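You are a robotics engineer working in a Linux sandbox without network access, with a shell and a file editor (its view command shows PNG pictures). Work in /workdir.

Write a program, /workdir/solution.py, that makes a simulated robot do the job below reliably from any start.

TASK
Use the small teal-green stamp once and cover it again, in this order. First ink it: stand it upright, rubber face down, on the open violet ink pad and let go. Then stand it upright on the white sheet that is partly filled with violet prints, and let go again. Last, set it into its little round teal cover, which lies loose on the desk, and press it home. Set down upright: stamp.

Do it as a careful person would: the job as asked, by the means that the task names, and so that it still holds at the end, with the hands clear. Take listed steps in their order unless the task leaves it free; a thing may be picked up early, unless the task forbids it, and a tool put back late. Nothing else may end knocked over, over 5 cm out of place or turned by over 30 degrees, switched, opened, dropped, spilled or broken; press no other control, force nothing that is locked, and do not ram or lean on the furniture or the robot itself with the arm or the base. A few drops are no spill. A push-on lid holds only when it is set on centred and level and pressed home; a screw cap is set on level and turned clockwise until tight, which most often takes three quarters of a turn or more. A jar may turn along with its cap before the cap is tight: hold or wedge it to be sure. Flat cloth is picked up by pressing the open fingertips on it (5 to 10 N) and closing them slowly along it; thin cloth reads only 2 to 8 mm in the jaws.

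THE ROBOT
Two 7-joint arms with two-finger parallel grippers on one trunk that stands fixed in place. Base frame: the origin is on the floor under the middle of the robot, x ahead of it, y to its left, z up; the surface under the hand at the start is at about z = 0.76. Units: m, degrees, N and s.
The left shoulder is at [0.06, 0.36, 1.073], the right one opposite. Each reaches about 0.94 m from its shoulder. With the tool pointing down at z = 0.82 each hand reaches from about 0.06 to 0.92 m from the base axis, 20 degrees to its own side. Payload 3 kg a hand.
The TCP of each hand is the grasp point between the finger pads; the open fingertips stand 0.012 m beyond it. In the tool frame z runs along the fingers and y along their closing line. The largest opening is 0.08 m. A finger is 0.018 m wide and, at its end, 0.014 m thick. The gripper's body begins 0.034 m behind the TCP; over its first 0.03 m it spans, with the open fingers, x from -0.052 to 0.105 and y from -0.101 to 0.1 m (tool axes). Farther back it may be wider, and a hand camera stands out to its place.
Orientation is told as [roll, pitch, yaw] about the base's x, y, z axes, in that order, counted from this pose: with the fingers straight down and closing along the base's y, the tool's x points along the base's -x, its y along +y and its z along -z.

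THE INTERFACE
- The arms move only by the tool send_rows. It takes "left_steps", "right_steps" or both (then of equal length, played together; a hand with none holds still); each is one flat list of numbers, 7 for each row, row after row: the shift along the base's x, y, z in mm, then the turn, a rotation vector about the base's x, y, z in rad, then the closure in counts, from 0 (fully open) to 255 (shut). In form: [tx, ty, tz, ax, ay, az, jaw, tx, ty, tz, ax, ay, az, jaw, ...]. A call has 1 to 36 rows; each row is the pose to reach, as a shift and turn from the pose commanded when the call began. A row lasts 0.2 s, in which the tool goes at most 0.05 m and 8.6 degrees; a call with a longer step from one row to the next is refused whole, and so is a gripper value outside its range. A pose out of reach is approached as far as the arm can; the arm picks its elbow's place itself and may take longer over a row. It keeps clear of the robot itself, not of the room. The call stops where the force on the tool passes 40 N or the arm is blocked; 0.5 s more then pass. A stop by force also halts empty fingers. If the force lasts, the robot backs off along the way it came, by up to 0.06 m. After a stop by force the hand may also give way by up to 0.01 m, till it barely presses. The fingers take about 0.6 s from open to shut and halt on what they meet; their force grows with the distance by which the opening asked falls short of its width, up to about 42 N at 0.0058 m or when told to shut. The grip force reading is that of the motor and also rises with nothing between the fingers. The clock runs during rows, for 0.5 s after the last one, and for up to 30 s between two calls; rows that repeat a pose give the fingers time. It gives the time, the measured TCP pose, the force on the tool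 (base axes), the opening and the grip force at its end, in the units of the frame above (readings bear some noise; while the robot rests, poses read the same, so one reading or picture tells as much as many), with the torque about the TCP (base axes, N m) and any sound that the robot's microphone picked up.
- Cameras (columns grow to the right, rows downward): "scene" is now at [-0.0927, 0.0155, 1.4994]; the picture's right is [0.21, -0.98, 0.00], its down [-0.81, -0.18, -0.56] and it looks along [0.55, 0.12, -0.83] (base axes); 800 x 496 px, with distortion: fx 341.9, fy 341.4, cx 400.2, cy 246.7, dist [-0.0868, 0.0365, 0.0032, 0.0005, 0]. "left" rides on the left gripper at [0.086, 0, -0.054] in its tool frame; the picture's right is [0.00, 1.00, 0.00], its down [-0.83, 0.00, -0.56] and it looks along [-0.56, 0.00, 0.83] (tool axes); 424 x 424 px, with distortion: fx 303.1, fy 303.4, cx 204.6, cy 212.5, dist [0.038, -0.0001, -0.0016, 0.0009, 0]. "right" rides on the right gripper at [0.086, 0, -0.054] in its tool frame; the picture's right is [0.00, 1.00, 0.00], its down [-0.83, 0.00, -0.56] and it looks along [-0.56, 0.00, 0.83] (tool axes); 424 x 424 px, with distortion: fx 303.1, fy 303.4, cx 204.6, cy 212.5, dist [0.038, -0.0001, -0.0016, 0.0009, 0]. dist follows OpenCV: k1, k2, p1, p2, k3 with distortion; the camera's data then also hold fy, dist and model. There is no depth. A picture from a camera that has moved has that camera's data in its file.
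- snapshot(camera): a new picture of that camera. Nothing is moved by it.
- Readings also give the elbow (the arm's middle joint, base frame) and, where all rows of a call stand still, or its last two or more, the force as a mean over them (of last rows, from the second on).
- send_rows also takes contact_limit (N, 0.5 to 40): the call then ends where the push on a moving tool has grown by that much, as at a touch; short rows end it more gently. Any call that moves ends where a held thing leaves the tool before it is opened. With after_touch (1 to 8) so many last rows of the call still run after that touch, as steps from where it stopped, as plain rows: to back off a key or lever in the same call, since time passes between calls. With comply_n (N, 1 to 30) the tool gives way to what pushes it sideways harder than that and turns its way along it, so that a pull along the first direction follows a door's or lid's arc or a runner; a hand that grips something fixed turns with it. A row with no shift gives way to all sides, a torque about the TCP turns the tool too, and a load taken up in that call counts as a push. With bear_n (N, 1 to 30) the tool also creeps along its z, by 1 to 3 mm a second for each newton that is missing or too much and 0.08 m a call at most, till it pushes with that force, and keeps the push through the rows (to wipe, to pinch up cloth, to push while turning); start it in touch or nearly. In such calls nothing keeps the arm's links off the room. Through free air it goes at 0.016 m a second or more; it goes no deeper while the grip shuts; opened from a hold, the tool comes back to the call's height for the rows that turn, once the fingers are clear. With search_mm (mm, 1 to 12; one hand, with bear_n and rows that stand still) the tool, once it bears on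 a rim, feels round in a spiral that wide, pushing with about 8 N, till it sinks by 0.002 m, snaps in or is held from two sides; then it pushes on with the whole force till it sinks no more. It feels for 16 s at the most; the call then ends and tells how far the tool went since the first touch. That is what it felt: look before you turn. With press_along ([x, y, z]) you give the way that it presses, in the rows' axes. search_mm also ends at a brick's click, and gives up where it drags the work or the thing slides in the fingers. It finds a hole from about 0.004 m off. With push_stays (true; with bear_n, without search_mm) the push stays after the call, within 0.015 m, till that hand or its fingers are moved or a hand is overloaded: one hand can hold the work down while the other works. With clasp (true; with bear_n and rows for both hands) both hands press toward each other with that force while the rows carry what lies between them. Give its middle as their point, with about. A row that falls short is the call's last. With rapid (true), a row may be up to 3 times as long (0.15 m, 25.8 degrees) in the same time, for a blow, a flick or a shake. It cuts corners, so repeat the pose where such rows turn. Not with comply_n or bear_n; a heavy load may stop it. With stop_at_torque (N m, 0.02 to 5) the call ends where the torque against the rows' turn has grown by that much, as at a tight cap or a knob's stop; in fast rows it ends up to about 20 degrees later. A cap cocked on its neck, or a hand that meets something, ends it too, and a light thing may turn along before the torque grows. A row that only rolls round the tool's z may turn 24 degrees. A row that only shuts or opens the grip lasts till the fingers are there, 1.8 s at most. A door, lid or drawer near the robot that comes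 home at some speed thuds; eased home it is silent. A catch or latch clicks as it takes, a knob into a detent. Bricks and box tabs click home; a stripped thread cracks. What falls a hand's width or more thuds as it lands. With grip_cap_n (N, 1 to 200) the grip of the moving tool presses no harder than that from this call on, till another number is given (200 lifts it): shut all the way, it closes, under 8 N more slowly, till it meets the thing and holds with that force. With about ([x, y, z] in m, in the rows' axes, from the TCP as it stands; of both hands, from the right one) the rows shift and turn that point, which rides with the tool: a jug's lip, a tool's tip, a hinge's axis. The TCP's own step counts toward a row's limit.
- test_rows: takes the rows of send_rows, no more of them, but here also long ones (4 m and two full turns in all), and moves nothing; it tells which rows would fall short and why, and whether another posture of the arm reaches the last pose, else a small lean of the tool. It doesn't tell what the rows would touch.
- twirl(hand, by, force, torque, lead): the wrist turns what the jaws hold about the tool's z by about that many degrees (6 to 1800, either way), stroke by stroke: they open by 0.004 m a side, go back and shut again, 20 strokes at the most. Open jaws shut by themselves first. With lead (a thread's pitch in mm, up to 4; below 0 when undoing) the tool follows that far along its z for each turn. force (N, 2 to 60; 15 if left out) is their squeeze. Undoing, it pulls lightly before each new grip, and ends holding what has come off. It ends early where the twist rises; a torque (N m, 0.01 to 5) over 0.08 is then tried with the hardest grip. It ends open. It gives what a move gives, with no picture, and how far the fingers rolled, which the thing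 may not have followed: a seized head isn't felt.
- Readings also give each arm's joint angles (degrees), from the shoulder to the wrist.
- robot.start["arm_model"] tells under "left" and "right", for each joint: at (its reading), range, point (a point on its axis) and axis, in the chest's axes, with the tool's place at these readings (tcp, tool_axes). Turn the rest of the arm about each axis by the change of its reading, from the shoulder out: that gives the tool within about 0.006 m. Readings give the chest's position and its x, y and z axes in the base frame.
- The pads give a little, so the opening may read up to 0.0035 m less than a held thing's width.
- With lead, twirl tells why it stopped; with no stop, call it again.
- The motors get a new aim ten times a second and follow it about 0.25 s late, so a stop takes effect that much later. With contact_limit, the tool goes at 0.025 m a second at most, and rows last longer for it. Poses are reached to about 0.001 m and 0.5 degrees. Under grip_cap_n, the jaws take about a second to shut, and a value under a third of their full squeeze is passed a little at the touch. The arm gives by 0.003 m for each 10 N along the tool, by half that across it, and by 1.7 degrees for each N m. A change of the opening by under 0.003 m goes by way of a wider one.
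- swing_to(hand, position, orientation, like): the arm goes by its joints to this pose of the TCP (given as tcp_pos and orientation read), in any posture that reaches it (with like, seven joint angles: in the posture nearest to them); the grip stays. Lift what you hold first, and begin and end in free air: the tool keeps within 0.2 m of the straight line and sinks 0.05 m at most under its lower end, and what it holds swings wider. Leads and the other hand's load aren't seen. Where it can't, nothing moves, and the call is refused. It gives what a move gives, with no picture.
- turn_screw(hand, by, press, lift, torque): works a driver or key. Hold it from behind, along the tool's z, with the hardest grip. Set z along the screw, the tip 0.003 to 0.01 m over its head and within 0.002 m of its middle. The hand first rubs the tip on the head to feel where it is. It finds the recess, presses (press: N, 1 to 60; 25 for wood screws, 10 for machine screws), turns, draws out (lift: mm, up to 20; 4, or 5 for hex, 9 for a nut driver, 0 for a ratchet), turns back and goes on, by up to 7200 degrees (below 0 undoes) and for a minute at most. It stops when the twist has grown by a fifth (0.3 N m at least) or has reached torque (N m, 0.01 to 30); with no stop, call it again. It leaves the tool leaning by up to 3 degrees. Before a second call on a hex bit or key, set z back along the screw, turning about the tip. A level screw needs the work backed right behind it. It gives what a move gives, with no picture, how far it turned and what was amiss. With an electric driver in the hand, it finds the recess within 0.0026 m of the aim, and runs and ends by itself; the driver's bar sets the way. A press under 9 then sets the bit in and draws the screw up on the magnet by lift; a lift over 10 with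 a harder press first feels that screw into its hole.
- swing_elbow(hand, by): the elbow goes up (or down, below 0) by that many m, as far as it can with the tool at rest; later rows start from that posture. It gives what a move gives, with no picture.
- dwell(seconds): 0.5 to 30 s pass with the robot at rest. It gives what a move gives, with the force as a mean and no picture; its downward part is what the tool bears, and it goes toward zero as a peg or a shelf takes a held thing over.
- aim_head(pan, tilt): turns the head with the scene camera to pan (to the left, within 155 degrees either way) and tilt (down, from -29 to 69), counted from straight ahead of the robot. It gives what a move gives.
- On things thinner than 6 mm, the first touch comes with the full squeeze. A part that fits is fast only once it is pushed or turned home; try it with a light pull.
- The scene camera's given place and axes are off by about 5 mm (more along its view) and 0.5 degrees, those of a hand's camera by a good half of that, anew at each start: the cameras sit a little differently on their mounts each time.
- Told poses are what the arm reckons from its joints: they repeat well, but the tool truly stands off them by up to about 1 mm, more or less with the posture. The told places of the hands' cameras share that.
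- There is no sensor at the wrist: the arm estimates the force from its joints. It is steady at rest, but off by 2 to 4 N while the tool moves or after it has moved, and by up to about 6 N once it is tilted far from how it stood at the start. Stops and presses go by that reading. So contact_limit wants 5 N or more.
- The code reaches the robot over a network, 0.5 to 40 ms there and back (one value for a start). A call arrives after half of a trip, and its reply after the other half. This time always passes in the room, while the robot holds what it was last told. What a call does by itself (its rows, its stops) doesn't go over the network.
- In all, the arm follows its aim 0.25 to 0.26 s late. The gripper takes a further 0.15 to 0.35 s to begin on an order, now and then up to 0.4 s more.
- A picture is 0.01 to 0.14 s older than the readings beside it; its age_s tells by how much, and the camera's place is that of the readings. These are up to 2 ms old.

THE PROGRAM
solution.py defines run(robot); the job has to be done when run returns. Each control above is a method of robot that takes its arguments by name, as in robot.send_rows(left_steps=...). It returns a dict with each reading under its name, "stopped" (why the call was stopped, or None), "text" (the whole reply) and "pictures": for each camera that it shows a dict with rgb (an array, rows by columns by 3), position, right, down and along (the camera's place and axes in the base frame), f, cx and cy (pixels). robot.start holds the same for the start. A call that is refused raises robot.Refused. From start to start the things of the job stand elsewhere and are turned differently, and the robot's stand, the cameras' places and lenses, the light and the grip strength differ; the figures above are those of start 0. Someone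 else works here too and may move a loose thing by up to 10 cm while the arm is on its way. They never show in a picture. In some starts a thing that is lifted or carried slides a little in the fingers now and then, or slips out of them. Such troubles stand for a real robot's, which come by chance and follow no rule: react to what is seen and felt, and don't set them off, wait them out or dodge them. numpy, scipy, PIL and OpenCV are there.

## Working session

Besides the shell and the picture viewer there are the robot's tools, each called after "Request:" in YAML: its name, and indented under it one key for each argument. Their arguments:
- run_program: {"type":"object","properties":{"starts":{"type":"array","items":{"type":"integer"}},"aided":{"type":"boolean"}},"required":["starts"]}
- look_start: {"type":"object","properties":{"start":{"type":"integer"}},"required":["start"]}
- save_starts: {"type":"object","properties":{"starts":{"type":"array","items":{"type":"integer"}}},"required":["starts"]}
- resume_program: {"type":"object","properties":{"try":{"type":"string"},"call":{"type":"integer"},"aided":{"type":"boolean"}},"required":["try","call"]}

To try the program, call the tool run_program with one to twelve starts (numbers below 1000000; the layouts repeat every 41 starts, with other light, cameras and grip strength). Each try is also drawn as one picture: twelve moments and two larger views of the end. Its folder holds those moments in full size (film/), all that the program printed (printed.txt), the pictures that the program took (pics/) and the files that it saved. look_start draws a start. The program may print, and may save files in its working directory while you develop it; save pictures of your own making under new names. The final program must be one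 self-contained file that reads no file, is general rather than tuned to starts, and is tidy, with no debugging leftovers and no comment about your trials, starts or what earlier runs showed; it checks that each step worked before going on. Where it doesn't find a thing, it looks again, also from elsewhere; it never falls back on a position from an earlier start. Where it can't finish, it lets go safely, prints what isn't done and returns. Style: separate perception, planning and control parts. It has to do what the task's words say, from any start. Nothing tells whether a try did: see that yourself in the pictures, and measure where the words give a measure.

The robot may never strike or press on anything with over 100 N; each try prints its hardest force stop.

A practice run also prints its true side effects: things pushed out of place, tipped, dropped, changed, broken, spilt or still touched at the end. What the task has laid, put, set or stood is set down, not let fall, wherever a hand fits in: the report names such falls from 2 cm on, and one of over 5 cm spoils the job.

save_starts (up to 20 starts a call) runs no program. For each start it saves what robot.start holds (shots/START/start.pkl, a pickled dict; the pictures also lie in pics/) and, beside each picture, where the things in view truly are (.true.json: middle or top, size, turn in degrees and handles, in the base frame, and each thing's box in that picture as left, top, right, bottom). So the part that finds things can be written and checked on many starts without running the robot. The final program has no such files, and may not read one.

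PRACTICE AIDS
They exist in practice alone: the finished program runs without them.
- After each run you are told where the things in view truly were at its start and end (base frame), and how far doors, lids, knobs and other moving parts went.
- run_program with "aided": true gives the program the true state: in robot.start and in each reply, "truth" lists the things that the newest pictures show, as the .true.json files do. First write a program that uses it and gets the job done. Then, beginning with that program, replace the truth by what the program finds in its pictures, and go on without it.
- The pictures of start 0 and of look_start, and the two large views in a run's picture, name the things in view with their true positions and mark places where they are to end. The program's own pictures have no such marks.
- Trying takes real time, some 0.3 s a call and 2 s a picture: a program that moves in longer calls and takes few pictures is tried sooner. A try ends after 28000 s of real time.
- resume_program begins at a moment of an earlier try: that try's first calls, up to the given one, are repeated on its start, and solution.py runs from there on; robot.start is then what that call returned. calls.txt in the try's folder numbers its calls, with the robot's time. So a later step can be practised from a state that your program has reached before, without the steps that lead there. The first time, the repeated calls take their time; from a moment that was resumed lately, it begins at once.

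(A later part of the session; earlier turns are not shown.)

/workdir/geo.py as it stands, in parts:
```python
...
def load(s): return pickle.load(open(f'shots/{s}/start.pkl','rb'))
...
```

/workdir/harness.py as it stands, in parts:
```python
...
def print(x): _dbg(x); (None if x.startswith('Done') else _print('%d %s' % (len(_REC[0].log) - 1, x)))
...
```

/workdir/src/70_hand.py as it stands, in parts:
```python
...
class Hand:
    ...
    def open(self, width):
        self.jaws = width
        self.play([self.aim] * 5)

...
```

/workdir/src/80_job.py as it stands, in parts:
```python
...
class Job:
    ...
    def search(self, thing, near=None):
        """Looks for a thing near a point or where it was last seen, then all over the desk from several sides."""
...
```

Request:
run_program:
  starts: [112,113,114,115,116,117,118,119,120,121,122,123]
  aided: true

```text
start 112: the program ran to its end; ended at 175 s after 93 calls; force stops 0; side effects: none; picture: runs/040_start112/film.png
truly, at the start (base frame, m): teal smile stamp middle [0.785, 0.161, 0.78], turned -132.0 degrees; violet ink pad middle [0.572, 0.257, 0.766], turned -44.0 degrees; half stamped sheet middle [0.673, -0.141, 0.76], its own corners [[0.513, -0.055, 0.76], [0.539, -0.264, 0.76], [0.834, -0.227, 0.76], [0.808, -0.019, 0.761]], 100% lying open; cover of the teal stamp middle [0.54, 0.067, 0.763], turned 73.0 degrees; pink wink stamp middle [0.688, -0.015, 0.782], turned -50.0 degrees; cover of the pink stamp middle [0.688, -0.015, 0.763], turned -50.0 degrees; cream heart stamp middle [0.721, -0.009, 0.782], turned -100.0 degrees; cover of the cream stamp middle [0.721, -0.009, 0.763], turned -100.0 degrees; lid of the violet ink pad middle [0.75, 0.25, 0.766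], turned -90.0 degrees
truly, at the end (base frame, m): teal smile stamp middle [0.54, 0.068, 0.782], turned -116.0 degrees; violet ink pad middle [0.573, 0.256, 0.766], turned -44.0 degrees; half stamped sheet middle [0.672, -0.139, 0.76], its own corners [[0.513, -0.051, 0.76], [0.536, -0.26, 0.76], [0.831, -0.228, 0.76], [0.809, -0.019, 0.761]], 100% lying open; cover of the teal stamp middle [0.54, 0.068, 0.763], turned 73.0 degrees; lid of the red ink pad middle [0.59, -0.68, 0.77], turned -86.0 degrees; red ink pad middle [0.59, -0.678, 0.766], turned -86.0 degrees
48 Trying to stamp the sheet: the left arm was stopped in row 15 (left hand): the held thing left the tool; the commanded pose is now the measured one.
93 calls, pictures 28, cpu 17

start 113: the program ran to its end; ended at 145 s after 78 calls; force stops 0; side effects: none; picture: runs/040_start113/film.png
truly, at the start (base frame, m): teal smile stamp middle [0.667, 0.111, 0.78], turned -96.0 degrees; violet ink pad middle [0.546, 0.044, 0.766], turned 132.0 degrees; half stamped sheet middle [0.673, -0.191, 0.76], its own corners [[0.513, -0.105, 0.76], [0.539, -0.314, 0.76], [0.834, -0.277, 0.76], [0.808, -0.069, 0.761]], 100% lying open; cover of the teal stamp middle [0.858, 0.091, 0.763], turned -172.0 degrees; pink wink stamp middle [0.688, -0.065, 0.782], turned -50.0 degrees; cover of the pink stamp middle [0.688, -0.065, 0.763], turned -50.0 degrees; cream heart stamp middle [0.721, -0.059, 0.782], turned -100.0 degrees; cover of the cream stamp middle [0.721, -0.059, 0.763], turned -100.0 degrees
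truly, at the end (base frame, m): teal smile stamp middle [0.856, 0.09, 0.782], turned -125.0 degrees; violet ink pad middle [0.546, 0.044, 0.766], turned 132.0 degrees; half stamped sheet middle [0.676, -0.189, 0.76], its own corners [[0.514, -0.107, 0.76], [0.545, -0.315, 0.76], [0.839, -0.27, 0.76], [0.807, -0.063, 0.761]], 100% lying open; cover of the teal stamp middle [0.856, 0.09, 0.763], turned -172.0 degrees; lid of the red ink pad middle [0.59, -0.73, 0.77], turned -86.0 degrees; red ink pad middle [0.59, -0.728, 0.766], turned -86.0 degrees
78 calls, pictures 24, cpu 17

start 114: the program ran to its end; ended at 151 s after 81 calls; force stops 0; side effects: none; picture: runs/040_start114/film.png
truly, at the start (base frame, m): teal smile stamp middle [0.653, 0.326, 0.78], turned 19.0 degrees; violet ink pad middle [0.765, 0.124, 0.766], turned 58.0 degrees; half stamped sheet middle [0.723, -0.141, 0.76], its own corners [[0.563, -0.055, 0.76], [0.589, -0.264, 0.76], [0.884, -0.227, 0.76], [0.858, -0.019, 0.761]], 100% lying open; cover of the teal stamp middle [0.668, 0.16, 0.763], turned 26.0 degrees; pink wink stamp middle [0.738, -0.015, 0.782], turned -50.0 degrees; cover of the pink stamp middle [0.738, -0.015, 0.763], turned -50.0 degrees; cream heart stamp middle [0.771, -0.009, 0.782], turned -100.0 degrees; cover of the cream stamp middle [0.771, -0.009, 0.763], turned -100.0 degrees
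truly, at the end (base frame, m): teal smile stamp middle [0.668, 0.16, 0.782], turned 4.0 degrees; violet ink pad middle [0.765, 0.123, 0.766], turned 58.0 degrees; half stamped sheet middle [0.721, -0.141, 0.76], its own corners [[0.562, -0.052, 0.76], [0.584, -0.261, 0.76], [0.88, -0.229, 0.76], [0.857, -0.021, 0.761]], 100% lying open; cover of the teal stamp middle [0.668, 0.16, 0.763], turned 26.0 degrees; lid of the red ink pad middle [0.64, -0.68, 0.77], turned -86.0 degrees; red ink pad middle [0.64, -0.678, 0.766], turned -86.0 degrees
81 calls, pictures 25, cpu 15

start 115: the program ran to its end; ended at 161 s after 88 calls; force stops 0; side effects: none; picture: runs/040_start115/film.png
truly, at the start (base frame, m): teal smile stamp middle [0.863, 0.103, 0.78], turned 154.0 degrees; violet ink pad middle [0.719, 0.062, 0.766], turned 43.0 degrees; half stamped sheet middle [0.673, -0.191, 0.76], its own corners [[0.513, -0.105, 0.76], [0.539, -0.314, 0.76], [0.834, -0.277, 0.76], [0.808, -0.069, 0.761]], 100% lying open; cover of the teal stamp middle [0.792, -0.05, 0.763], turned -155.0 degrees; lid of the violet ink pad middle [0.75, 0.2, 0.766], turned -90.0 degrees; pink wink stamp middle [0.688, -0.065, 0.782], turned -50.0 degrees; cover of the pink stamp middle [0.688, -0.065, 0.763], turned -50.0 degrees; cream heart stamp middle [0.721, -0.059, 0.782], turned -100.0 degrees; cover of the cream stamp middle [0.721, -0.059, 0.763], turned -100.0 degrees
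truly, at the end (base frame, m): teal smile stamp middle [0.792, -0.051, 0.782], turned 136.0 degrees; violet ink pad middle [0.72, 0.062, 0.766], turned 43.0 degrees; half stamped sheet middle [0.67, -0.186, 0.76], its own corners [[0.514, -0.093, 0.76], [0.531, -0.303, 0.76], [0.827, -0.278, 0.76], [0.81, -0.069, 0.761]], 100% lying open; cover of the teal stamp middle [0.792, -0.051, 0.763], turned -155.0 degrees; lid of the red ink pad middle [0.59, -0.73, 0.77], turned -86.0 degrees; red ink pad middle [0.59, -0.728, 0.766], turned -86.0 degrees
23 Trying to ink the stamp: the stamp is not where it was.
88 calls, pictures 29, cpu 19

start 116: the program ran to its end; ended at 215 s after 111 calls; force stops 0; side effects: none; picture: runs/040_start116/film.png
truly, at the start (base frame, m): teal smile stamp middle [0.676, 0.138, 0.78], turned -37.0 degrees; violet ink pad middle [0.552, 0.227, 0.766], turned -168.0 degrees; half stamped sheet middle [0.673, -0.141, 0.76], its own corners [[0.513, -0.055, 0.76], [0.539, -0.264, 0.76], [0.834, -0.227, 0.76], [0.808, -0.019, 0.761]], 100% lying open; cover of the teal stamp middle [0.921, 0.165, 0.763], turned -15.0 degrees; pink wink stamp middle [0.688, -0.015, 0.782], turned -50.0 degrees; cover of the pink stamp middle [0.688, -0.015, 0.763], turned -50.0 degrees; cream heart stamp middle [0.721, -0.009, 0.782], turned -100.0 degrees; lid of the violet ink pad middle [0.75, 0.25, 0.766], turned -90.0 degrees; cover of the cream stamp middle [0.721, -0.009, 0.763], turned -100.0 degrees
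truly, at the end (base frame, m): teal smile stamp middle [0.921, 0.165, 0.782], turned -132.0 degrees; violet ink pad middle [0.553, 0.227, 0.766], turned -168.0 degrees; half stamped sheet middle [0.677, -0.142, 0.76], its own corners [[0.518, -0.055, 0.76], [0.541, -0.263, 0.76], [0.836, -0.23, 0.76], [0.813, -0.022, 0.761]], 100% lying open; cover of the teal stamp middle [0.921, 0.165, 0.763], turned -15.0 degrees; lid of the red ink pad middle [0.59, -0.68, 0.77], turned -86.0 degrees; red ink pad middle [0.59, -0.678, 0.766], turned -86.0 degrees
23 Trying to ink the stamp: the stamp is not where it was.
71 Trying to cover the stamp: the left arm was stopped in row 20 (left hand): the held thing left the tool; the commanded pose is now the measured one.
111 calls, pictures 35, cpu 22

start 117: the program ran to its end; ended at 147 s after 78 calls; force stops 0; side effects: none; picture: runs/040_start117/film.png
truly, at the start (base frame, m): teal smile stamp middle [0.654, 0.349, 0.78], turned 39.0 degrees; violet ink pad middle [0.615, 0.107, 0.766], turned -31.0 degrees; half stamped sheet middle [0.723, -0.141, 0.76], its own corners [[0.563, -0.055, 0.76], [0.589, -0.264, 0.76], [0.884, -0.227, 0.76], [0.858, -0.019, 0.761]], 100% lying open; cover of the teal stamp middle [0.711, 0.244, 0.763], turned -135.0 degrees; lid of the violet ink pad middle [0.8, 0.25, 0.766], turned -90.0 degrees; pink wink stamp middle [0.738, -0.015, 0.782], turned -50.0 degrees; cover of the pink stamp middle [0.738, -0.015, 0.763], turned -50.0 degrees
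truly, at the end (base frame, m): teal smile stamp middle [0.711, 0.245, 0.782], turned 8.0 degrees; violet ink pad middle [0.616, 0.107, 0.766], turned -31.0 degrees; half stamped sheet middle [0.724, -0.142, 0.76], its own corners [[0.562, -0.06, 0.76], [0.593, -0.268, 0.76], [0.887, -0.223, 0.76], [0.856, -0.016, 0.761]], 100% lying open; cover of the teal stamp middle [0.711, 0.245, 0.763], turned -135.0 degrees; lid of the red ink pad middle [0.64, -0.68, 0.77], turned -86.0 degrees; red ink pad middle [0.64, -0.678, 0.766], turned -86.0 degrees
78 calls, pictures 24, cpu 15

start 118: the program ran to its end; ended at 145 s after 81 calls; force stops 0; side effects: none; picture: runs/040_start118/film.png
truly, at the start (base frame, m): teal smile stamp middle [0.603, 0.311, 0.78], turned -51.0 degrees; violet ink pad middle [0.657, 0.055, 0.766], turned -168.0 degrees; half stamped sheet middle [0.723, -0.141, 0.76], its own corners [[0.563, -0.055, 0.76], [0.589, -0.264, 0.76], [0.884, -0.227, 0.76], [0.858, -0.019, 0.761]], 100% lying open; cover of the teal stamp middle [0.73, 0.181, 0.763], turned -12.0 degrees; pink wink stamp middle [0.738, -0.015, 0.782], turned -50.0 degrees; cover of the pink stamp middle [0.738, -0.015, 0.763], turned -50.0 degrees; cream heart stamp middle [0.771, -0.009, 0.782], turned -100.0 degrees; lid of the violet ink pad middle [0.8, 0.25, 0.766], turned -90.0 degrees; cover of the cream stamp middle [0.771, -0.009, 0.763], turned -100.0 degrees
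truly, at the end (base frame, m): teal smile stamp middle [0.729, 0.181, 0.782], turned -51.0 degrees; violet ink pad middle [0.658, 0.055, 0.766], turned -168.0 degrees; half stamped sheet middle [0.723, -0.141, 0.76], its own corners [[0.563, -0.055, 0.76], [0.588, -0.264, 0.76], [0.883, -0.228, 0.76], [0.857, -0.019, 0.761]], 100% lying open; cover of the teal stamp middle [0.729, 0.181, 0.763], turned -12.0 degrees; lid of the red ink pad middle [0.64, -0.68, 0.77], turned -86.0 degrees; red ink pad middle [0.64, -0.678, 0.766], turned -86.0 degrees
81 calls, pictures 25, cpu 16

start 119: the program ran to its end; ended at 145 s after 78 calls; force stops 0; side effects: none; picture: runs/040_start119/film.png
truly, at the start (base frame, m): teal smile stamp middle [0.545, 0.292, 0.78], turned 157.0 degrees; violet ink pad middle [0.788, 0.078, 0.766], turned -73.0 degrees; half stamped sheet middle [0.673, -0.141, 0.76], its own corners [[0.513, -0.055, 0.76], [0.539, -0.264, 0.76], [0.834, -0.227, 0.76], [0.808, -0.019, 0.761]], 100% lying open; cover of the teal stamp middle [0.599, 0.205, 0.763], turned -51.0 degrees; pink wink stamp middle [0.688, -0.015, 0.782], turned -50.0 degrees; cover of the pink stamp middle [0.688, -0.015, 0.763], turned -50.0 degrees; cream heart stamp middle [0.721, -0.009, 0.782], turned -100.0 degrees; cover of the cream stamp middle [0.721, -0.009, 0.763], turned -100.0 degrees; lid of the violet ink pad middle [0.75, 0.25, 0.766], turned -90.0 degrees
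truly, at the end (base frame, m): teal smile stamp middle [0.6, 0.204, 0.782], turned 160.0 degrees; violet ink pad middle [0.789, 0.078, 0.766], turned -73.0 degrees; half stamped sheet middle [0.673, -0.141, 0.76], its own corners [[0.513, -0.055, 0.76], [0.539, -0.264, 0.76], [0.834, -0.227, 0.76], [0.808, -0.019, 0.761]], 100% lying open; cover of the teal stamp middle [0.6, 0.204, 0.763], turned -51.0 degrees; lid of the red ink pad middle [0.59, -0.68, 0.77], turned -86.0 degrees; red ink pad middle [0.59, -0.678, 0.766], turned -86.0 degrees
78 calls, pictures 24, cpu 14

start 120: the program ran to its end; ended at 156 s after 86 calls; force stops 0; side effects: none; picture: runs/040_start120/film.png
truly, at the start (base frame, m): teal smile stamp middle [0.588, 0.221, 0.78], turned 78.0 degrees; violet ink pad middle [0.567, 0.091, 0.766], turned 152.0 degrees; half stamped sheet middle [0.673, -0.091, 0.76], its own corners [[0.513, -0.005, 0.76], [0.539, -0.214, 0.76], [0.834, -0.177, 0.76], [0.808, 0.031, 0.761]], 100% lying open; cover of the teal stamp middle [0.713, 0.136, 0.763], turned -97.0 degrees; pink wink stamp middle [0.688, 0.035, 0.782], turned -50.0 degrees; cover of the pink stamp middle [0.688, 0.035, 0.763], turned -50.0 degrees; cream heart stamp middle [0.721, 0.041, 0.782], turned -100.0 degrees; cover of the cream stamp middle [0.721, 0.041, 0.763], turned -100.0 degrees; lid of the violet ink pad middle [0.75, 0.3, 0.766], turned -90.0 degrees
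truly, at the end (base frame, m): teal smile stamp middle [0.712, 0.136, 0.782], turned 79.0 degrees; violet ink pad middle [0.566, 0.091, 0.766], turned 152.0 degrees; half stamped sheet middle [0.673, -0.091, 0.76], its own corners [[0.513, -0.005, 0.76], [0.539, -0.214, 0.76], [0.834, -0.177, 0.76], [0.808, 0.031, 0.761]], 100% lying open; cover of the teal stamp middle [0.712, 0.136, 0.763], turned -97.0 degrees; lid of the red ink pad middle [0.59, -0.63, 0.77], turned -86.0 degrees; red ink pad middle [0.59, -0.628, 0.766], turned -86.0 degrees; lid of the green ink pad middle [0.585, -0.75, 0.77], turned -93.0 degrees
86 calls, pictures 27, cpu 17

start 121: the program ran to its end; ended at 141 s after 77 calls; force stops 0; side effects: none; picture: runs/040_start121/film.png
truly, at the start (base frame, m): teal smile stamp middle [0.578, 0.215, 0.78], turned -72.0 degrees; violet ink pad middle [0.64, 0.124, 0.766], turned 68.0 degrees; half stamped sheet middle [0.673, -0.141, 0.76], its own corners [[0.513, -0.055, 0.76], [0.539, -0.264, 0.76], [0.834, -0.227, 0.76], [0.808, -0.019, 0.761]], 100% lying open; cover of the teal stamp middle [0.754, 0.182, 0.763], turned 124.0 degrees; pink wink stamp middle [0.688, -0.015, 0.782], turned -50.0 degrees; cream heart stamp middle [0.721, -0.009, 0.782], turned -100.0 degrees; cover of the pink stamp middle [0.688, -0.015, 0.763], turned -50.0 degrees; cover of the cream stamp middle [0.721, -0.009, 0.763], turned -100.0 degrees; lid of the violet ink pad middle [0.75, 0.25, 0.766], turned -90.0 degrees
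truly, at the end (base frame, m): teal smile stamp middle [0.754, 0.182, 0.782], turned -68.0 degrees; violet ink pad middle [0.64, 0.123, 0.766], turned 68.0 degrees; half stamped sheet middle [0.672, -0.14, 0.76], its own corners [[0.512, -0.053, 0.76], [0.536, -0.262, 0.76], [0.831, -0.227, 0.76], [0.807, -0.019, 0.761]], 100% lying open; cover of the teal stamp middle [0.754, 0.182, 0.763], turned 124.0 degrees; lid of the red ink pad middle [0.59, -0.68, 0.77], turned -86.0 degrees; red ink pad middle [0.59, -0.678, 0.766], turned -86.0 degrees
77 calls, pictures 24, cpu 14

start 122: the program ran to its end; ended at 136 s after 76 calls; force stops 0; side effects: none; picture: runs/040_start122/film.png
truly, at the start (base frame, m): teal smile stamp middle [0.513, 0.136, 0.78], turned 44.0 degrees; violet ink pad middle [0.548, 0.033, 0.766], turned -64.0 degrees; half stamped sheet middle [0.623, -0.141, 0.76], its own corners [[0.463, -0.055, 0.76], [0.489, -0.264, 0.76], [0.784, -0.227, 0.76], [0.758, -0.019, 0.761]], 100% lying open; cover of the teal stamp middle [0.659, 0.164, 0.763], turned -136.0 degrees; lid of the violet ink pad middle [0.7, 0.25, 0.766], turned -90.0 degrees; pink wink stamp middle [0.638, -0.015, 0.782], turned -50.0 degrees; cream heart stamp middle [0.671, -0.009, 0.782], turned -100.0 degrees; cover of the pink stamp middle [0.638, -0.015, 0.763], turned -50.0 degrees; cover of the cream stamp middle [0.671, -0.009, 0.763], turned -100.0 degrees
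truly, at the end (base frame, m): teal smile stamp middle [0.659, 0.164, 0.782], turned 44.0 degrees; violet ink pad middle [0.548, 0.033, 0.766], turned -64.0 degrees; half stamped sheet middle [0.623, -0.141, 0.76], its own corners [[0.463, -0.055, 0.76], [0.488, -0.263, 0.76], [0.783, -0.228, 0.76], [0.758, -0.019, 0.761]], 100% lying open; cover of the teal stamp middle [0.659, 0.164, 0.763], turned -136.0 degrees; lid of the red ink pad middle [0.54, -0.68, 0.77], turned -86.0 degrees; red ink pad middle [0.54, -0.678, 0.766], turned -86.0 degrees; lid of the violet ink pad middle [0.7, 0.25, 0.766], turned -90.0 degrees
76 calls, pictures 24, cpu 14

start 123: the program ran to its end; ended at 174 s after 97 calls; force stops 0; side effects: none; picture: runs/040_start123/film.png
truly, at the start (base frame, m): teal smile stamp middle [0.795, 0.075, 0.78], turned -137.0 degrees; violet ink pad middle [0.493, 0.129, 0.766], turned -41.0 degrees; half stamped sheet middle [0.623, -0.191, 0.76], its own corners [[0.463, -0.105, 0.76], [0.489, -0.314, 0.76], [0.784, -0.277, 0.76], [0.758, -0.069, 0.761]], 100% lying open; cover of the teal stamp middle [0.561, 0.018, 0.763], turned 39.0 degrees; lid of the violet ink pad middle [0.7, 0.2, 0.766], turned -90.0 degrees; pink wink stamp middle [0.638, -0.065, 0.782], turned -50.0 degrees; cover of the pink stamp middle [0.638, -0.065, 0.763], turned -50.0 degrees; cream heart stamp middle [0.671, -0.059, 0.782], turned -100.0 degrees; cover of the cream stamp middle [0.671, -0.059, 0.763], turned -100.0 degrees
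truly, at the end (base frame, m): teal smile stamp middle [0.561, 0.018, 0.782], turned -138.0 degrees; violet ink pad middle [0.494, 0.128, 0.766], turned -41.0 degrees; half stamped sheet middle [0.623, -0.191, 0.76], its own corners [[0.463, -0.103, 0.76], [0.487, -0.312, 0.76], [0.782, -0.278, 0.76], [0.758, -0.07, 0.761]], 100% lying open; cover of the teal stamp middle [0.561, 0.018, 0.763], turned 39.0 degrees; lid of the red ink pad middle [0.54, -0.73, 0.77], turned -86.0 degrees; red ink pad middle [0.54, -0.728, 0.766], turned -86.0 degrees; lid of the violet ink pad middle [0.7, 0.2, 0.766], turned -90.0 degrees
29 Trying to ink the stamp: the left arm was stopped in row 9 (left hand): the held thing left the tool; the commanded pose is now the measured one.
97 calls, pictures 30, cpu 16
```

Request:
run_program:
  starts: [124,125,126,127,128,129,130,131,132,133,134,135]
  aided: true

```text
start 124: the program ran to its end; ended at 144 s after 77 calls; force stops 0; side effects: none; picture: runs/041_start124/film.png
truly, at the start (base frame, m): teal smile stamp middle [0.63, 0.169, 0.78], turned 133.0 degrees; violet ink pad middle [0.599, 0.003, 0.766], turned -92.0 degrees; half stamped sheet middle [0.673, -0.191, 0.76], its own corners [[0.513, -0.105, 0.76], [0.539, -0.314, 0.76], [0.834, -0.277, 0.76], [0.808, -0.069, 0.761]], 100% lying open; cover of the teal stamp middle [0.685, 0.094, 0.763], turned 5.0 degrees; pink wink stamp middle [0.688, -0.065, 0.782], turned -50.0 degrees; cream heart stamp middle [0.721, -0.059, 0.782], turned -100.0 degrees; cover of the pink stamp middle [0.688, -0.065, 0.763], turned -50.0 degrees; cover of the cream stamp middle [0.721, -0.059, 0.763], turned -100.0 degrees; lid of the violet ink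 pad middle [0.75, 0.2, 0.766], turned -90.0 degrees
truly, at the end (base frame, m): teal smile stamp middle [0.684, 0.094, 0.782], turned 133.0 degrees; violet ink pad middle [0.599, 0.003, 0.766], turned -91.0 degrees; half stamped sheet middle [0.672, -0.188, 0.76], its own corners [[0.514, -0.097, 0.76], [0.533, -0.306, 0.76], [0.829, -0.279, 0.76], [0.81, -0.07, 0.761]], 100% lying open; cover of the teal stamp middle [0.684, 0.094, 0.763], turned 5.0 degrees; lid of the red ink pad middle [0.59, -0.73, 0.77], turned -86.0 degrees; red ink pad middle [0.59, -0.728, 0.766], turned -86.0 degrees
77 calls, pictures 24, cpu 16

start 125: the program ran to its end; ended at 306 s after 156 calls; force stops 0; side effects: none; picture: runs/041_start125/film.png
truly, at the start (base frame, m): teal smile stamp middle [0.522, 0.295, 0.78], turned 97.0 degrees; violet ink pad middle [0.486, 0.12, 0.766], turned 89.0 degrees; half stamped sheet middle [0.623, -0.091, 0.76], its own corners [[0.463, -0.005, 0.76], [0.489, -0.214, 0.76], [0.784, -0.177, 0.76], [0.758, 0.031, 0.761]], 100% lying open; cover of the teal stamp middle [0.819, 0.358, 0.763], turned 111.0 degrees; lid of the violet ink pad middle [0.7, 0.3, 0.766], turned -90.0 degrees; pink wink stamp middle [0.638, 0.035, 0.782], turned -50.0 degrees; cover of the pink stamp middle [0.638, 0.035, 0.763], turned -50.0 degrees; cream heart stamp middle [0.671, 0.041, 0.782], turned -100.0 degrees; cover of the cream stamp middle [0.671, 0.041, 0.763], turned -100.0 degrees
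truly, at the end (base frame, m): teal smile stamp middle [0.82, 0.359, 0.782], turned -163.0 degrees; violet ink pad middle [0.487, 0.119, 0.766], turned 89.0 degrees; half stamped sheet middle [0.62, -0.088, 0.76], its own corners [[0.462, 0.001, 0.76], [0.484, -0.208, 0.76], [0.779, -0.177, 0.76], [0.757, 0.031, 0.761]], 100% lying open; cover of the teal stamp middle [0.82, 0.359, 0.763], turned 110.0 degrees; lid of the red ink pad middle [0.54, -0.63, 0.77], turned -86.0 degrees; red ink pad middle [0.54, -0.628, 0.766], turned -86.0 degrees; lid of the green ink pad middle [0.535, -0.75, 0.77], turned -93.0 degrees; pink wink stamp middle [0.638, 0.035, 0.782], turned -50.0 degrees; green ink pad middle [0.535, -0.748, 0.766], turned -93.0 degrees; lid of the violet ink pad middle [0.7, 0.3, 0.766], turned -90.0 degrees; cream heart stamp middle [0.671, 0.041, 0.782], turned -100.0 degrees
23 Trying to ink the stamp: the stamp is not where it was.
72 Trying to cover the stamp: the left arm was stopped in row 20 (left hand): the held thing left the tool; the commanded pose is now the measured one.
92 Trying to cover the stamp: the left arm was stopped in row 3 (left hand): the held thing left the tool; the commanded pose is now the measured one.
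111 Trying to cover the stamp: the stamp does not stand yet.
156 calls, pictures 46, cpu 27

start 126: the program ran to its end; ended at 153 s after 78 calls; force stops 0; side effects: none; picture: runs/041_start126/film.png
truly, at the start (base frame, m): teal smile stamp middle [0.217, 0.698, 0.78], turned 28.0 degrees; violet ink pad middle [0.551, 0.643, 0.766], turned -59.0 degrees; half stamped sheet middle [0.576, 0.377, 0.76], its own corners [[0.402, 0.324, 0.76], [0.567, 0.195, 0.76], [0.75, 0.429, 0.76], [0.584, 0.558, 0.761]], 100% lying open; cover of the teal stamp middle [0.695, 0.637, 0.763], turned -75.0 degrees; lid of the violet ink pad middle [0.353, 0.707, 0.766], turned -45.0 degrees; lid of the red ink pad middle [0.898, -0.063, 0.77], turned -41.0 degrees; red ink pad middle [0.896, -0.062, 0.766], turned -41.0 degrees
truly, at the end (base frame, m): teal smile stamp middle [0.695, 0.637, 0.782], turned -59.0 degrees; violet ink pad middle [0.552, 0.643, 0.766], turned -59.0 degrees; half stamped sheet middle [0.578, 0.376, 0.76], its own corners [[0.404, 0.324, 0.76], [0.57, 0.195, 0.76], [0.752, 0.429, 0.76], [0.587, 0.558, 0.761]], 100% lying open; cover of the teal stamp middle [0.695, 0.637, 0.763], turned -75.0 degrees; pink wink stamp middle [0.497, 0.476, 0.782], turned -5.0 degrees; cream heart stamp middle [0.516, 0.504, 0.782], turned -55.0 degrees
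78 calls, pictures 24, cpu 17

start 127: the program ran to its end; ended at 152 s after 78 calls; force stops 0; side effects: none; picture: runs/041_start127/film.png
truly, at the start (base frame, m): teal smile stamp middle [0.681, 0.254, 0.78], turned -93.0 degrees; violet ink pad middle [0.797, 0.135, 0.766], turned -143.0 degrees; half stamped sheet middle [0.723, -0.141, 0.76], its own corners [[0.563, -0.055, 0.76], [0.589, -0.264, 0.76], [0.884, -0.227, 0.76], [0.858, -0.019, 0.761]], 100% lying open; cover of the teal stamp middle [0.902, 0.107, 0.763], turned 124.0 degrees; pink wink stamp middle [0.738, -0.015, 0.782], turned -50.0 degrees; cream heart stamp middle [0.771, -0.009, 0.782], turned -100.0 degrees; cover of the pink stamp middle [0.738, -0.015, 0.763], turned -50.0 degrees; cover of the cream stamp middle [0.771, -0.009, 0.763], turned -100.0 degrees; lid of the violet ink pad middle [0.8, 0.25, 0.766], turned -90.0 degrees
truly, at the end (base frame, m): teal smile stamp middle [0.902, 0.109, 0.782], turned -37.0 degrees; violet ink pad middle [0.799, 0.134, 0.766], turned -143.0 degrees; half stamped sheet middle [0.726, -0.141, 0.76], its own corners [[0.566, -0.054, 0.76], [0.591, -0.263, 0.76], [0.886, -0.228, 0.76], [0.861, -0.019, 0.761]], 100% lying open; cover of the teal stamp middle [0.902, 0.109, 0.763], turned 124.0 degrees; lid of the red ink pad middle [0.64, -0.68, 0.77], turned -86.0 degrees; red ink pad middle [0.64, -0.678, 0.766], turned -86.0 degrees
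78 calls, pictures 24, cpu 15

start 128: the program ran to its end; ended at 157 s after 86 calls; force stops 0; side effects: none; picture: runs/041_start128/film.png
truly, at the start (base frame, m): teal smile stamp middle [0.641, 0.257, 0.78], turned -95.0 degrees; violet ink pad middle [0.618, 0.132, 0.766], turned -75.0 degrees; half stamped sheet middle [0.723, -0.091, 0.76], its own corners [[0.563, -0.005, 0.76], [0.589, -0.214, 0.76], [0.884, -0.177, 0.76], [0.858, 0.031, 0.761]], 100% lying open; cover of the teal stamp middle [0.92, 0.322, 0.763], turned -83.0 degrees; pink wink stamp middle [0.738, 0.035, 0.782], turned -50.0 degrees; cover of the pink stamp middle [0.738, 0.035, 0.763], turned -50.0 degrees; cream heart stamp middle [0.771, 0.041, 0.782], turned -100.0 degrees; cover of the cream stamp middle [0.771, 0.041, 0.763], turned -100.0 degrees
truly, at the end (base frame, m): teal smile stamp middle [0.921, 0.322, 0.782], turned -111.0 degrees; violet ink pad middle [0.619, 0.132, 0.766], turned -75.0 degrees; half stamped sheet middle [0.742, -0.104, 0.76], its own corners [[0.574, -0.034, 0.76], [0.62, -0.239, 0.76], [0.91, -0.174, 0.76], [0.864, 0.031, 0.761]], 100% lying open; cover of the teal stamp middle [0.921, 0.322, 0.763], turned -83.0 degrees; lid of the red ink pad middle [0.64, -0.63, 0.77], turned -86.0 degrees; red ink pad middle [0.64, -0.628, 0.766], turned -86.0 degrees
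23 Trying to ink the stamp: the stamp is not where it was.
86 calls, pictures 27, cpu 15

start 129: the program ran to its end; ended at 143 s after 80 calls; force stops 0; side effects: none; picture: runs/041_start129/film.png
truly, at the start (base frame, m): teal smile stamp middle [0.611, 0.116, 0.78], turned -67.0 degrees; violet ink pad middle [0.527, 0.05, 0.766], turned -29.0 degrees; half stamped sheet middle [0.623, -0.141, 0.76], its own corners [[0.463, -0.055, 0.76], [0.489, -0.264, 0.76], [0.784, -0.227, 0.76], [0.758, -0.019, 0.761]], 100% lying open; cover of the teal stamp middle [0.584, 0.265, 0.763], turned 173.0 degrees; pink wink stamp middle [0.638, -0.015, 0.782], turned -50.0 degrees; lid of the violet ink pad middle [0.7, 0.25, 0.766], turned -90.0 degrees; cover of the pink stamp middle [0.638, -0.015, 0.763], turned -50.0 degrees; cream heart stamp middle [0.671, -0.009, 0.782], turned -100.0 degrees; cover of the cream stamp middle [0.671, -0.009, 0.763], turned -100.0 degrees
truly, at the end (base frame, m): teal smile stamp middle [0.584, 0.264, 0.782], turned -66.0 degrees; violet ink pad middle [0.527, 0.05, 0.766], turned -29.0 degrees; half stamped sheet middle [0.623, -0.141, 0.76], its own corners [[0.463, -0.055, 0.76], [0.488, -0.263, 0.76], [0.783, -0.227, 0.76], [0.758, -0.019, 0.761]], 100% lying open; cover of the teal stamp middle [0.584, 0.264, 0.763], turned 173.0 degrees; lid of the red ink pad middle [0.54, -0.68, 0.77], turned -86.0 degrees; red ink pad middle [0.54, -0.678, 0.766], turned -86.0 degrees; lid of the violet ink pad middle [0.7, 0.25, 0.766], turned -90.0 degrees
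80 calls, pictures 25, cpu 16

start 130: the program ran to its end; ended at 142 s after 77 calls; force stops 0; side effects: none; picture: runs/041_start130/film.png
truly, at the start (base frame, m): teal smile stamp middle [0.516, 0.324, 0.78], turned -50.0 degrees; violet ink pad middle [0.486, 0.199, 0.766], turned -113.0 degrees; half stamped sheet middle [0.623, -0.141, 0.76], its own corners [[0.463, -0.055, 0.76], [0.489, -0.264, 0.76], [0.784, -0.227, 0.76], [0.758, -0.019, 0.761]], 100% lying open; cover of the teal stamp middle [0.767, 0.014, 0.763], turned 80.0 degrees; pink wink stamp middle [0.638, -0.015, 0.782], turned -50.0 degrees; cover of the pink stamp middle [0.638, -0.015, 0.763], turned -50.0 degrees; cream heart stamp middle [0.671, -0.009, 0.782], turned -100.0 degrees; cover of the cream stamp middle [0.671, -0.009, 0.763], turned -100.0 degrees; lid of the violet ink pad middle [0.7, 0.25, 0.766], turned -90.0 degrees
truly, at the end (base frame, m): teal smile stamp middle [0.767, 0.014, 0.782], turned -63.0 degrees; violet ink pad middle [0.487, 0.199, 0.766], turned -113.0 degrees; half stamped sheet middle [0.623, -0.141, 0.76], its own corners [[0.463, -0.055, 0.76], [0.489, -0.263, 0.76], [0.784, -0.227, 0.76], [0.758, -0.018, 0.761]], 100% lying open; cover of the teal stamp middle [0.767, 0.014, 0.763], turned 80.0 degrees; lid of the red ink pad middle [0.54, -0.68, 0.77], turned -86.0 degrees; red ink pad middle [0.54, -0.678, 0.766], turned -86.0 degrees; lid of the violet ink pad middle [0.7, 0.25, 0.766], turned -90.0 degrees
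77 calls, pictures 24, cpu 13

start 131: the program ran to its end; ended at 209 s after 111 calls; force stops 0; side effects: violet pad was pushed out of place; picture: runs/041_start131/film.png
truly, at the start (base frame, m): teal smile stamp middle [0.57, 0.293, 0.78], turned -10.0 degrees; violet ink pad middle [0.513, 0.052, 0.766], turned 28.0 degrees; half stamped sheet middle [0.623, -0.141, 0.76], its own corners [[0.463, -0.055, 0.76], [0.489, -0.264, 0.76], [0.784, -0.227, 0.76], [0.758, -0.019, 0.761]], 100% lying open; cover of the teal stamp middle [0.829, 0.278, 0.763], turned 172.0 degrees; pink wink stamp middle [0.638, -0.015, 0.782], turned -50.0 degrees; cream heart stamp middle [0.671, -0.009, 0.782], turned -100.0 degrees; cover of the pink stamp middle [0.638, -0.015, 0.763], turned -50.0 degrees; cover of the cream stamp middle [0.671, -0.009, 0.763], turned -100.0 degrees; lid of the violet ink pad middle [0.7, 0.25, 0.766], turned -90.0 degrees
truly, at the end (base frame, m): teal smile stamp middle [0.827, 0.278, 0.782], turned 55.0 degrees; violet ink pad middle [0.514, -0.013, 0.766], turned 3.0 degrees; half stamped sheet middle [0.629, -0.151, 0.76], its own corners [[0.465, -0.074, 0.76], [0.501, -0.28, 0.76], [0.794, -0.229, 0.76], [0.757, -0.022, 0.761]], 100% lying open; cover of the teal stamp middle [0.827, 0.278, 0.763], turned 172.0 degrees; lid of the red ink pad middle [0.54, -0.68, 0.77], turned -86.0 degrees; red ink pad middle [0.54, -0.678, 0.766], turned -86.0 degrees; lid of the violet ink pad middle [0.7, 0.25, 0.766], turned -90.0 degrees
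84 Trying to cover the stamp: the cover did not snap on.
111 calls, pictures 31, cpu 19

start 132: the program ran to its end; ended at 147 s after 78 calls; force stops 0; side effects: none; picture: runs/041_start132/film.png
truly, at the start (base frame, m): teal smile stamp middle [0.719, 0.168, 0.78], turned -99.0 degrees; violet ink pad middle [0.609, 0.058, 0.766], turned -158.0 degrees; half stamped sheet middle [0.723, -0.141, 0.76], its own corners [[0.563, -0.055, 0.76], [0.589, -0.264, 0.76], [0.884, -0.227, 0.76], [0.858, -0.019, 0.761]], 100% lying open; cover of the teal stamp middle [0.893, 0.134, 0.763], turned -135.0 degrees; pink wink stamp middle [0.738, -0.015, 0.782], turned -50.0 degrees; cover of the pink stamp middle [0.738, -0.015, 0.763], turned -50.0 degrees; cream heart stamp middle [0.771, -0.009, 0.782], turned -100.0 degrees; cover of the cream stamp middle [0.771, -0.009, 0.763], turned -100.0 degrees; lid of the violet ink pad middle [0.8, 0.25, 0.766], turned -90.0 degrees
truly, at the end (base frame, m): teal smile stamp middle [0.894, 0.134, 0.782], turned -83.0 degrees; violet ink pad middle [0.61, 0.058, 0.766], turned -158.0 degrees; half stamped sheet middle [0.723, -0.142, 0.76], its own corners [[0.562, -0.057, 0.76], [0.589, -0.266, 0.76], [0.883, -0.227, 0.76], [0.856, -0.019, 0.761]], 100% lying open; cover of the teal stamp middle [0.894, 0.134, 0.763], turned -135.0 degrees; lid of the red ink pad middle [0.64, -0.68, 0.77], turned -86.0 degrees; red ink pad middle [0.64, -0.678, 0.766], turned -86.0 degrees
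78 calls, pictures 24, cpu 17

start 133: the program ran to its end; ended at 148 s after 77 calls; force stops 0; side effects: none; picture: runs/041_start133/film.png
truly, at the start (base frame, m): teal smile stamp middle [0.788, 0.086, 0.78], turned 163.0 degrees; violet ink pad middle [0.694, 0.049, 0.766], turned 99.0 degrees; half stamped sheet middle [0.623, -0.191, 0.76], its own corners [[0.463, -0.105, 0.76], [0.489, -0.314, 0.76], [0.784, -0.277, 0.76], [0.758, -0.069, 0.761]], 100% lying open; cover of the teal stamp middle [0.862, 0.072, 0.763], turned 97.0 degrees; pink wink stamp middle [0.638, -0.065, 0.782], turned -50.0 degrees; lid of the violet ink pad middle [0.7, 0.2, 0.766], turned -90.0 degrees; cream heart stamp middle [0.671, -0.059, 0.782], turned -100.0 degrees; cover of the pink stamp middle [0.638, -0.065, 0.763], turned -50.0 degrees; cover of the cream stamp middle [0.671, -0.059, 0.763], turned -100.0 degrees
truly, at the end (base frame, m): teal smile stamp middle [0.862, 0.072, 0.782], turned 146.0 degrees; violet ink pad middle [0.695, 0.049, 0.766], turned 99.0 degrees; half stamped sheet middle [0.624, -0.192, 0.76], its own corners [[0.466, -0.102, 0.76], [0.487, -0.311, 0.76], [0.783, -0.281, 0.76], [0.762, -0.072, 0.761]], 100% lying open; cover of the teal stamp middle [0.862, 0.072, 0.763], turned 97.0 degrees; lid of the red ink pad middle [0.54, -0.73, 0.77], turned -86.0 degrees; red ink pad middle [0.54, -0.728, 0.766], turned -86.0 degrees; lid of the violet ink pad middle [0.7, 0.2, 0.766], turned -90.0 degrees
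77 calls, pictures 24, cpu 18

start 134: the program ran to its end; ended at 188 s after 100 calls; force stops 0; side effects: none; picture: runs/041_start134/film.png
truly, at the start (base frame, m): teal smile stamp middle [0.612, 0.335, 0.78], turned 21.0 degrees; violet ink pad middle [0.574, 0.009, 0.766], turned 118.0 degrees; half stamped sheet middle [0.673, -0.191, 0.76], its own corners [[0.513, -0.105, 0.76], [0.539, -0.314, 0.76], [0.834, -0.277, 0.76], [0.808, -0.069, 0.761]], 100% lying open; cover of the teal stamp middle [0.825, 0.033, 0.763], turned 26.0 degrees; pink wink stamp middle [0.688, -0.065, 0.782], turned -50.0 degrees; cream heart stamp middle [0.721, -0.059, 0.782], turned -100.0 degrees; cover of the pink stamp middle [0.688, -0.065, 0.763], turned -50.0 degrees; cover of the cream stamp middle [0.721, -0.059, 0.763], turned -100.0 degrees; lid of the violet ink pad middle [0.75, 0.2, 0.766], turned -90.0 degrees
truly, at the end (base frame, m): teal smile stamp middle [0.825, 0.033, 0.782], turned -31.0 degrees; violet ink pad middle [0.574, 0.009, 0.766], turned 118.0 degrees; half stamped sheet middle [0.673, -0.192, 0.76], its own corners [[0.512, -0.108, 0.76], [0.539, -0.316, 0.76], [0.834, -0.277, 0.76], [0.806, -0.069, 0.761]], 100% lying open; cover of the teal stamp middle [0.825, 0.033, 0.763], turned 26.0 degrees; lid of the red ink pad middle [0.59, -0.73, 0.77], turned -86.0 degrees; red ink pad middle [0.59, -0.728, 0.766], turned -86.0 degrees
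30 Trying to ink the stamp: the left arm was stopped in row 5 (left hand): the held thing left the tool; the commanded pose is now the measured one.
100 calls, pictures 31, cpu 19

start 135: the program ran to its end; ended at 152 s after 87 calls; force stops 0; side effects: none; picture: runs/041_start135/film.png
truly, at the start (base frame, m): teal smile stamp middle [0.595, 0.288, 0.78], turned 89.0 degrees; violet ink pad middle [0.703, 0.155, 0.766], turned 85.0 degrees; half stamped sheet middle [0.623, -0.141, 0.76], its own corners [[0.463, -0.055, 0.76], [0.489, -0.264, 0.76], [0.784, -0.227, 0.76], [0.758, -0.019, 0.761]], 100% lying open; cover of the teal stamp middle [0.56, 0.228, 0.763], turned -86.0 degrees; pink wink stamp middle [0.638, -0.015, 0.782], turned -50.0 degrees; cover of the pink stamp middle [0.638, -0.015, 0.763], turned -50.0 degrees; cream heart stamp middle [0.671, -0.009, 0.782], turned -100.0 degrees; cover of the cream stamp middle [0.671, -0.009, 0.763], turned -100.0 degrees; lid of the violet ink pad middle [0.7, 0.25, 0.766], turned -90.0 degrees
truly, at the end (base frame, m): teal smile stamp middle [0.559, 0.228, 0.782], turned 68.0 degrees; violet ink pad middle [0.703, 0.155, 0.766], turned 85.0 degrees; half stamped sheet middle [0.621, -0.139, 0.76], its own corners [[0.461, -0.053, 0.76], [0.486, -0.261, 0.76], [0.781, -0.225, 0.76], [0.755, -0.017, 0.761]], 100% lying open; cover of the teal stamp middle [0.559, 0.228, 0.763], turned -86.0 degrees; lid of the red ink pad middle [0.54, -0.68, 0.77], turned -86.0 degrees; red ink pad middle [0.54, -0.678, 0.766], turned -86.0 degrees; lid of the violet ink pad middle [0.7, 0.25, 0.766], turned -90.0 degrees
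23 Trying to ink the stamp: the stamp is not where it was.
87 calls, pictures 28, cpu 14
```

```bash
cd /workdir && cut -c1-175 runs/041_start131/debug.txt | sed -n '3,70p'; python3 - <<'EOF'
import pickle,numpy as np
log=pickle.load(open('/workdir/runs/041_start131/log.pkl','rb')); last=None
for i,(n,k,r) in enumerate(log):
    t=r.get('truth') or []
    T={x['name']:x for x in (t['things'] if isinstance(t,dict) else t)}
    if 'violet ink pad' in T:
        c=T['violet ink pad']['centre']
        if last is None or np.linalg.norm(np.subtract(c,last))>0.002: print(i,'pad',c); last=c
        j=i
EOF
```

```text
   21 find pad True [512.  52. 772.]
   21 find cover True [827.9 277.5 762. ] sup 1.00 err [-1.1 -0.5 -0.1] true tilt 0
   21 find stamp True [569.2 292.9 760. ] tilt 0 sup 0.95 err [-0.8 -0.1 -0.4] true tilt 0
Done: look over the desk.
   21 plan_carry left pitch 0>0 yaw 60>60 z 0.818 cost 20
   23 find stamp True [569.4 292.4 760. ] tilt 0 sup 1.00 err [-0.6 -0.6 -0.4] true tilt 0
   26 find stamp True [569.3 292.6 760. ] tilt 0 sup 0.86 err [-0.7 -0.4 -0.4] true tilt 0
   31 look_holding foot [ 1.1  0.2 29.4] axis [-0.7 -0.5] sup 1.00 open 18.9 z 28.7 tilt 1.1 err [-0.7 -1.6  0.4] true tilt 0
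   31 find pad True [510.  52. 772.]
   34 look_holding foot [ 1.1  0.1 29.3] axis [-0.6 -0.3] sup 1.00 open 18.3 z 16.9 tilt 1.0 err [-1.5 -0.9  0.5] true tilt 0
   36 dab True z 42.8 F [-2.2, 0.5, 16.2]
   39 find stamp True [510.7  53.7 772. ] tilt 0 sup 0.95 err [-0.3  0.7 -0.4] true tilt 0
Done: ink the stamp.
   39 plan_carry left pitch 0>0 yaw 60>60 z 0.818 cost 9
   41 find stamp True [510.7  53.7 772. ] tilt 0 sup 1.00 err [-0.3  0.7 -0.4] true tilt 0
   44 find stamp True [511.   54.3 772. ] tilt 0 sup 0.95 err [ 0.   1.3 -0.4] true tilt 0
   49 look_holding foot [ 1.   0.2 30.9] axis [-0.9 -0.4] sup 0.76 open 18.9 z 26.4 tilt 1.3 err [-0.4  0.2 -0.9] true tilt 0
   49 find sheet True [ 546. -144.  760.]
   52 look_holding foot [ 0.2  0.4 31.7] axis [-0.2 -1.4] sup 0.75 open 18.3 z 4.3 tilt 1.7 err [-0.4  0.4 -2.1] true tilt 0
   54 dab True z 30.7 F [-2.2, -1.2, 8.2]
   57 find stamp True [ 546.9 -144.1  760. ] tilt 0 sup 0.92 err [-0.1 -0.1 -0.4] true tilt 0
Done: stamp the sheet.
   57 plan_carry left pitch -18>-18 yaw 45>75 z 0.818 cost 37
   59 find stamp True [ 546.6 -144.4  760. ] tilt 0 sup 0.87 err [-0.4 -0.4 -0.4] true tilt 0
   62 find stamp True [ 546.1 -144.5  760. ] tilt 0 sup 0.94 err [-0.9 -0.5 -0.4] true tilt 0
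   68 look_holding foot [10.  -1.2 44.6] axis [-17.8   3.5] sup 0.36 open 14.9 z 12.4 tilt 3.5 err [ 2.  11.5 -1. ] true tilt 11
   68 find cover True [828.3 277.  762. ] sup 0.80 err [-0.7 -1.  -0.1] true tilt 0
   71 look_holding foot [10.  -1.1 44.9] axis [-17.8   3.3] sup 0.38 open 14.3 z 10.6 tilt 0.2 err [ 2.1 11.6 -0.8] true tilt 10
   71 find cover True [828.4 277.3 762. ] sup 0.70 err [-0.6 -0.7 -0.1] true tilt 0
   [72 send_rows] stopped in row 10 (left hand): the force on the tool changed by as much as was asked; the 
   72 touch_down True z 51.2 F [1.3, 0.9, 2.5]
   73 look_holding foot [10.1 -0.9 48.2] axis [-17.8  -0.2] sup 0.42 open 14.3 z 2.3 tilt 3.6 err [ 3.  11.6 -4.1] true tilt 10
   75 dab True z 51.1 F [1.0, 0.3, 12.0]
   77 dab True z 50.8 F [-0.6, 1.3, 19.3]
Trying to cover the stamp: the cover did not snap on.
   87 find lost False
   89 find lost True [ 537.3 -153.6  760. ] tilt 0 level 0 err [-0.7 -0.6 -0.4] true tilt 0
   89 plan_carry left pitch -18>-18 yaw 15>75 z 0.818 cost 38
   91 find stamp True [ 537.2 -153.6  760. ] tilt 0 sup 0.86 err [-0.8 -0.6 -0.4] true tilt 0
   94 find stamp True [ 536.8 -153.8  760. ] tilt 0 sup 0.86 err [-1.2 -0.8 -0.4] true tilt 0
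  100 look_holding foot [ 9.4  0.1 27.8] axis [-17.6  -0.5] sup 0.97 open 19.2 z 28.9 tilt 0.4 err [-0.9 -1.9 -0.5] true tilt 0
  100 find cover True [826.7 273.8 762. ] sup 1.00 err [-0.3 -1.2 -0.1] true tilt 0
  103 look_holding foot [ 9.   0.1 27.9] axis [-17.5  -0.9] sup 0.68 open 18.6 z 10.8 tilt 0.8 err [-1.  -0.7 -0.6] true tilt 0
  103 find cover True [826.4 273.9 762. ] sup 1.00 err [-0.6 -1.1 -0.1] true tilt 0
   [104 send_rows] heard: snap | stopped in row 14 (left hand): the force on the tool changed by as much as was asked; the 
  104 touch_down True z 31.1 F [-0.2, 1.0, 2.8]
  106 dab True z 30.9 F [0.5, 0.2, 11.8]
  109 find stamp True [826.5 276.7 760. ] tilt 0 sup 0.97 err [-0.5 -1.3 -1.4] true tilt 0
Done: cover the stamp.
calls, pictures 31, cpu 19
0 pad [0.513, 0.052, 0.766]
80 pad [0.514, -0.013, 0.766]
```

```bash
cd /workdir && python3 - <<'EOF'
import glob,re,pickle,numpy as np
np.set_printoptions(precision=3,suppress=True,linewidth=200)
sl=[]
for f in sorted(glob.glob('runs/03[2-9]*/debug.txt')+glob.glob('runs/04*/debug.txt')):
    new=False
    for l in open(f):
        if 'plan_carry' in l: new=True; pitch=int(re.search(r'pitch (-?\d+)',l)[1])
        m=re.search(r'look_holding.* open ([\d.]+) z ([-\d.]+)',l)
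        if m and new: new=False; sl.append((28-float(m[2]),float(m[1]),pitch,f[5:-10]))
s=np.array([x[0] for x in sl]); print(len(s),np.histogram(s,[-50,2,4,6,8,10,12,14,16,30])[0]); print([(round(a,1),b,c,d) for a,b,c,d in sorted(sl)[::-1][:12]])
log=pickle.load(open('runs/041_start131/log.pkl','rb'))
for i in list(range(62,68))+list(range(77,85)):
    n,k,r=log[i]; t=r.get('truth') or []
    T={x['name']:x for x in (t['things'] if isinstance(t,dict) else t)}
    print(i,n,len(k.get('left_steps',[]))//7,r.get('left_tcp_pos'),r.get('left_opening'),T.get('violet ink pad',{}).get('centre'),T.get('teal smile stamp',{}).get('centre'),T.get('teal smile stamp',{}).get('tilt'))
EOF
```

```text
261 [243  12   2   0   0   0   1   2   1]
[(16.7, 14.3, 0, '036_start68'), (15.6, 14.9, -18, '041_start131'), (15.4, 14.5, 0, '032_start10'), (13.9, 14.8, 0, '041_start127'), (4.5, 17.9, 0, '041_start126'), (4.1, 17.9, 0, '034_start52'), (3.5, 18.6, 0, '033_start61'), (3.3, 18.5, 0, '033_start70'), (2.9, 18.2, 0, '036_start88'), (2.9, 18.2, 0, '034_start47'), (2.5, 18.9, 0, '041_start125'), (2.5, 18.8, -18, '032_start59')]
62 snapshot 0 None None [0.513, 0.052, 0.766] [0.547, -0.144, 0.78] 0
63 send_rows 5 [0.5468, -0.1447, 0.7908] 0.0502 [0.513, 0.052, 0.766] [0.547, -0.144, 0.78] 0
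64 send_rows 10 [0.5468, -0.1447, 0.7908] 0.0186 [0.513, 0.052, 0.766] [0.548, -0.144, 0.78] 0
65 send_rows 20 [0.5943, 0.0787, 0.8174] 0.0155 [0.514, 0.053, 0.766] [0.591, 0.073, 0.793] 13
66 send_rows 20 [0.8291, 0.2831, 0.8181] 0.0149 [0.514, 0.053, 0.766] [0.828, 0.276, 0.793] 11
67 send_rows 4 [0.8289, 0.2834, 0.8179] 0.0149 [0.514, 0.053, 0.766] [0.828, 0.276, 0.793] 11
77 send_rows 1 [0.8285, 0.2718, 0.8108] 0.0146 [0.514, 0.053, 0.766] [0.826, 0.266, 0.786] 11
78 send_rows 4 [0.8287, 0.2717, 0.8107] 0.0149 [0.514, 0.053, 0.766] [0.826, 0.266, 0.786] 11
79 send_rows 20 [0.6087, 0.088, 0.8176] 0.0149 [0.514, 0.053, 0.766] [0.605, 0.082, 0.793] 11
80 send_rows 20 [0.5494, -0.1398, 0.8173] 0.0149 [0.514, -0.013, 0.766] [0.545, -0.143, 0.792] 5
81 send_rows 2 [0.5494, -0.1397, 0.8173] 0.0149 [0.514, -0.013, 0.766] [0.545, -0.143, 0.792] 5
82 send_rows 9 [0.5439, -0.1495, 0.8114] 0.0149 [0.514, -0.013, 0.766] [0.539, -0.153, 0.786] 5
83 send_rows 5 [0.5439, -0.1495, 0.8114] 0.0499 [0.514, -0.013, 0.766] [0.538, -0.153, 0.78] 0
84 send_rows 8 [0.544, -0.1493, 0.8667] 0.0499 [0.514, -0.013, 0.766] [0.538, -0.153, 0.78] 0
```

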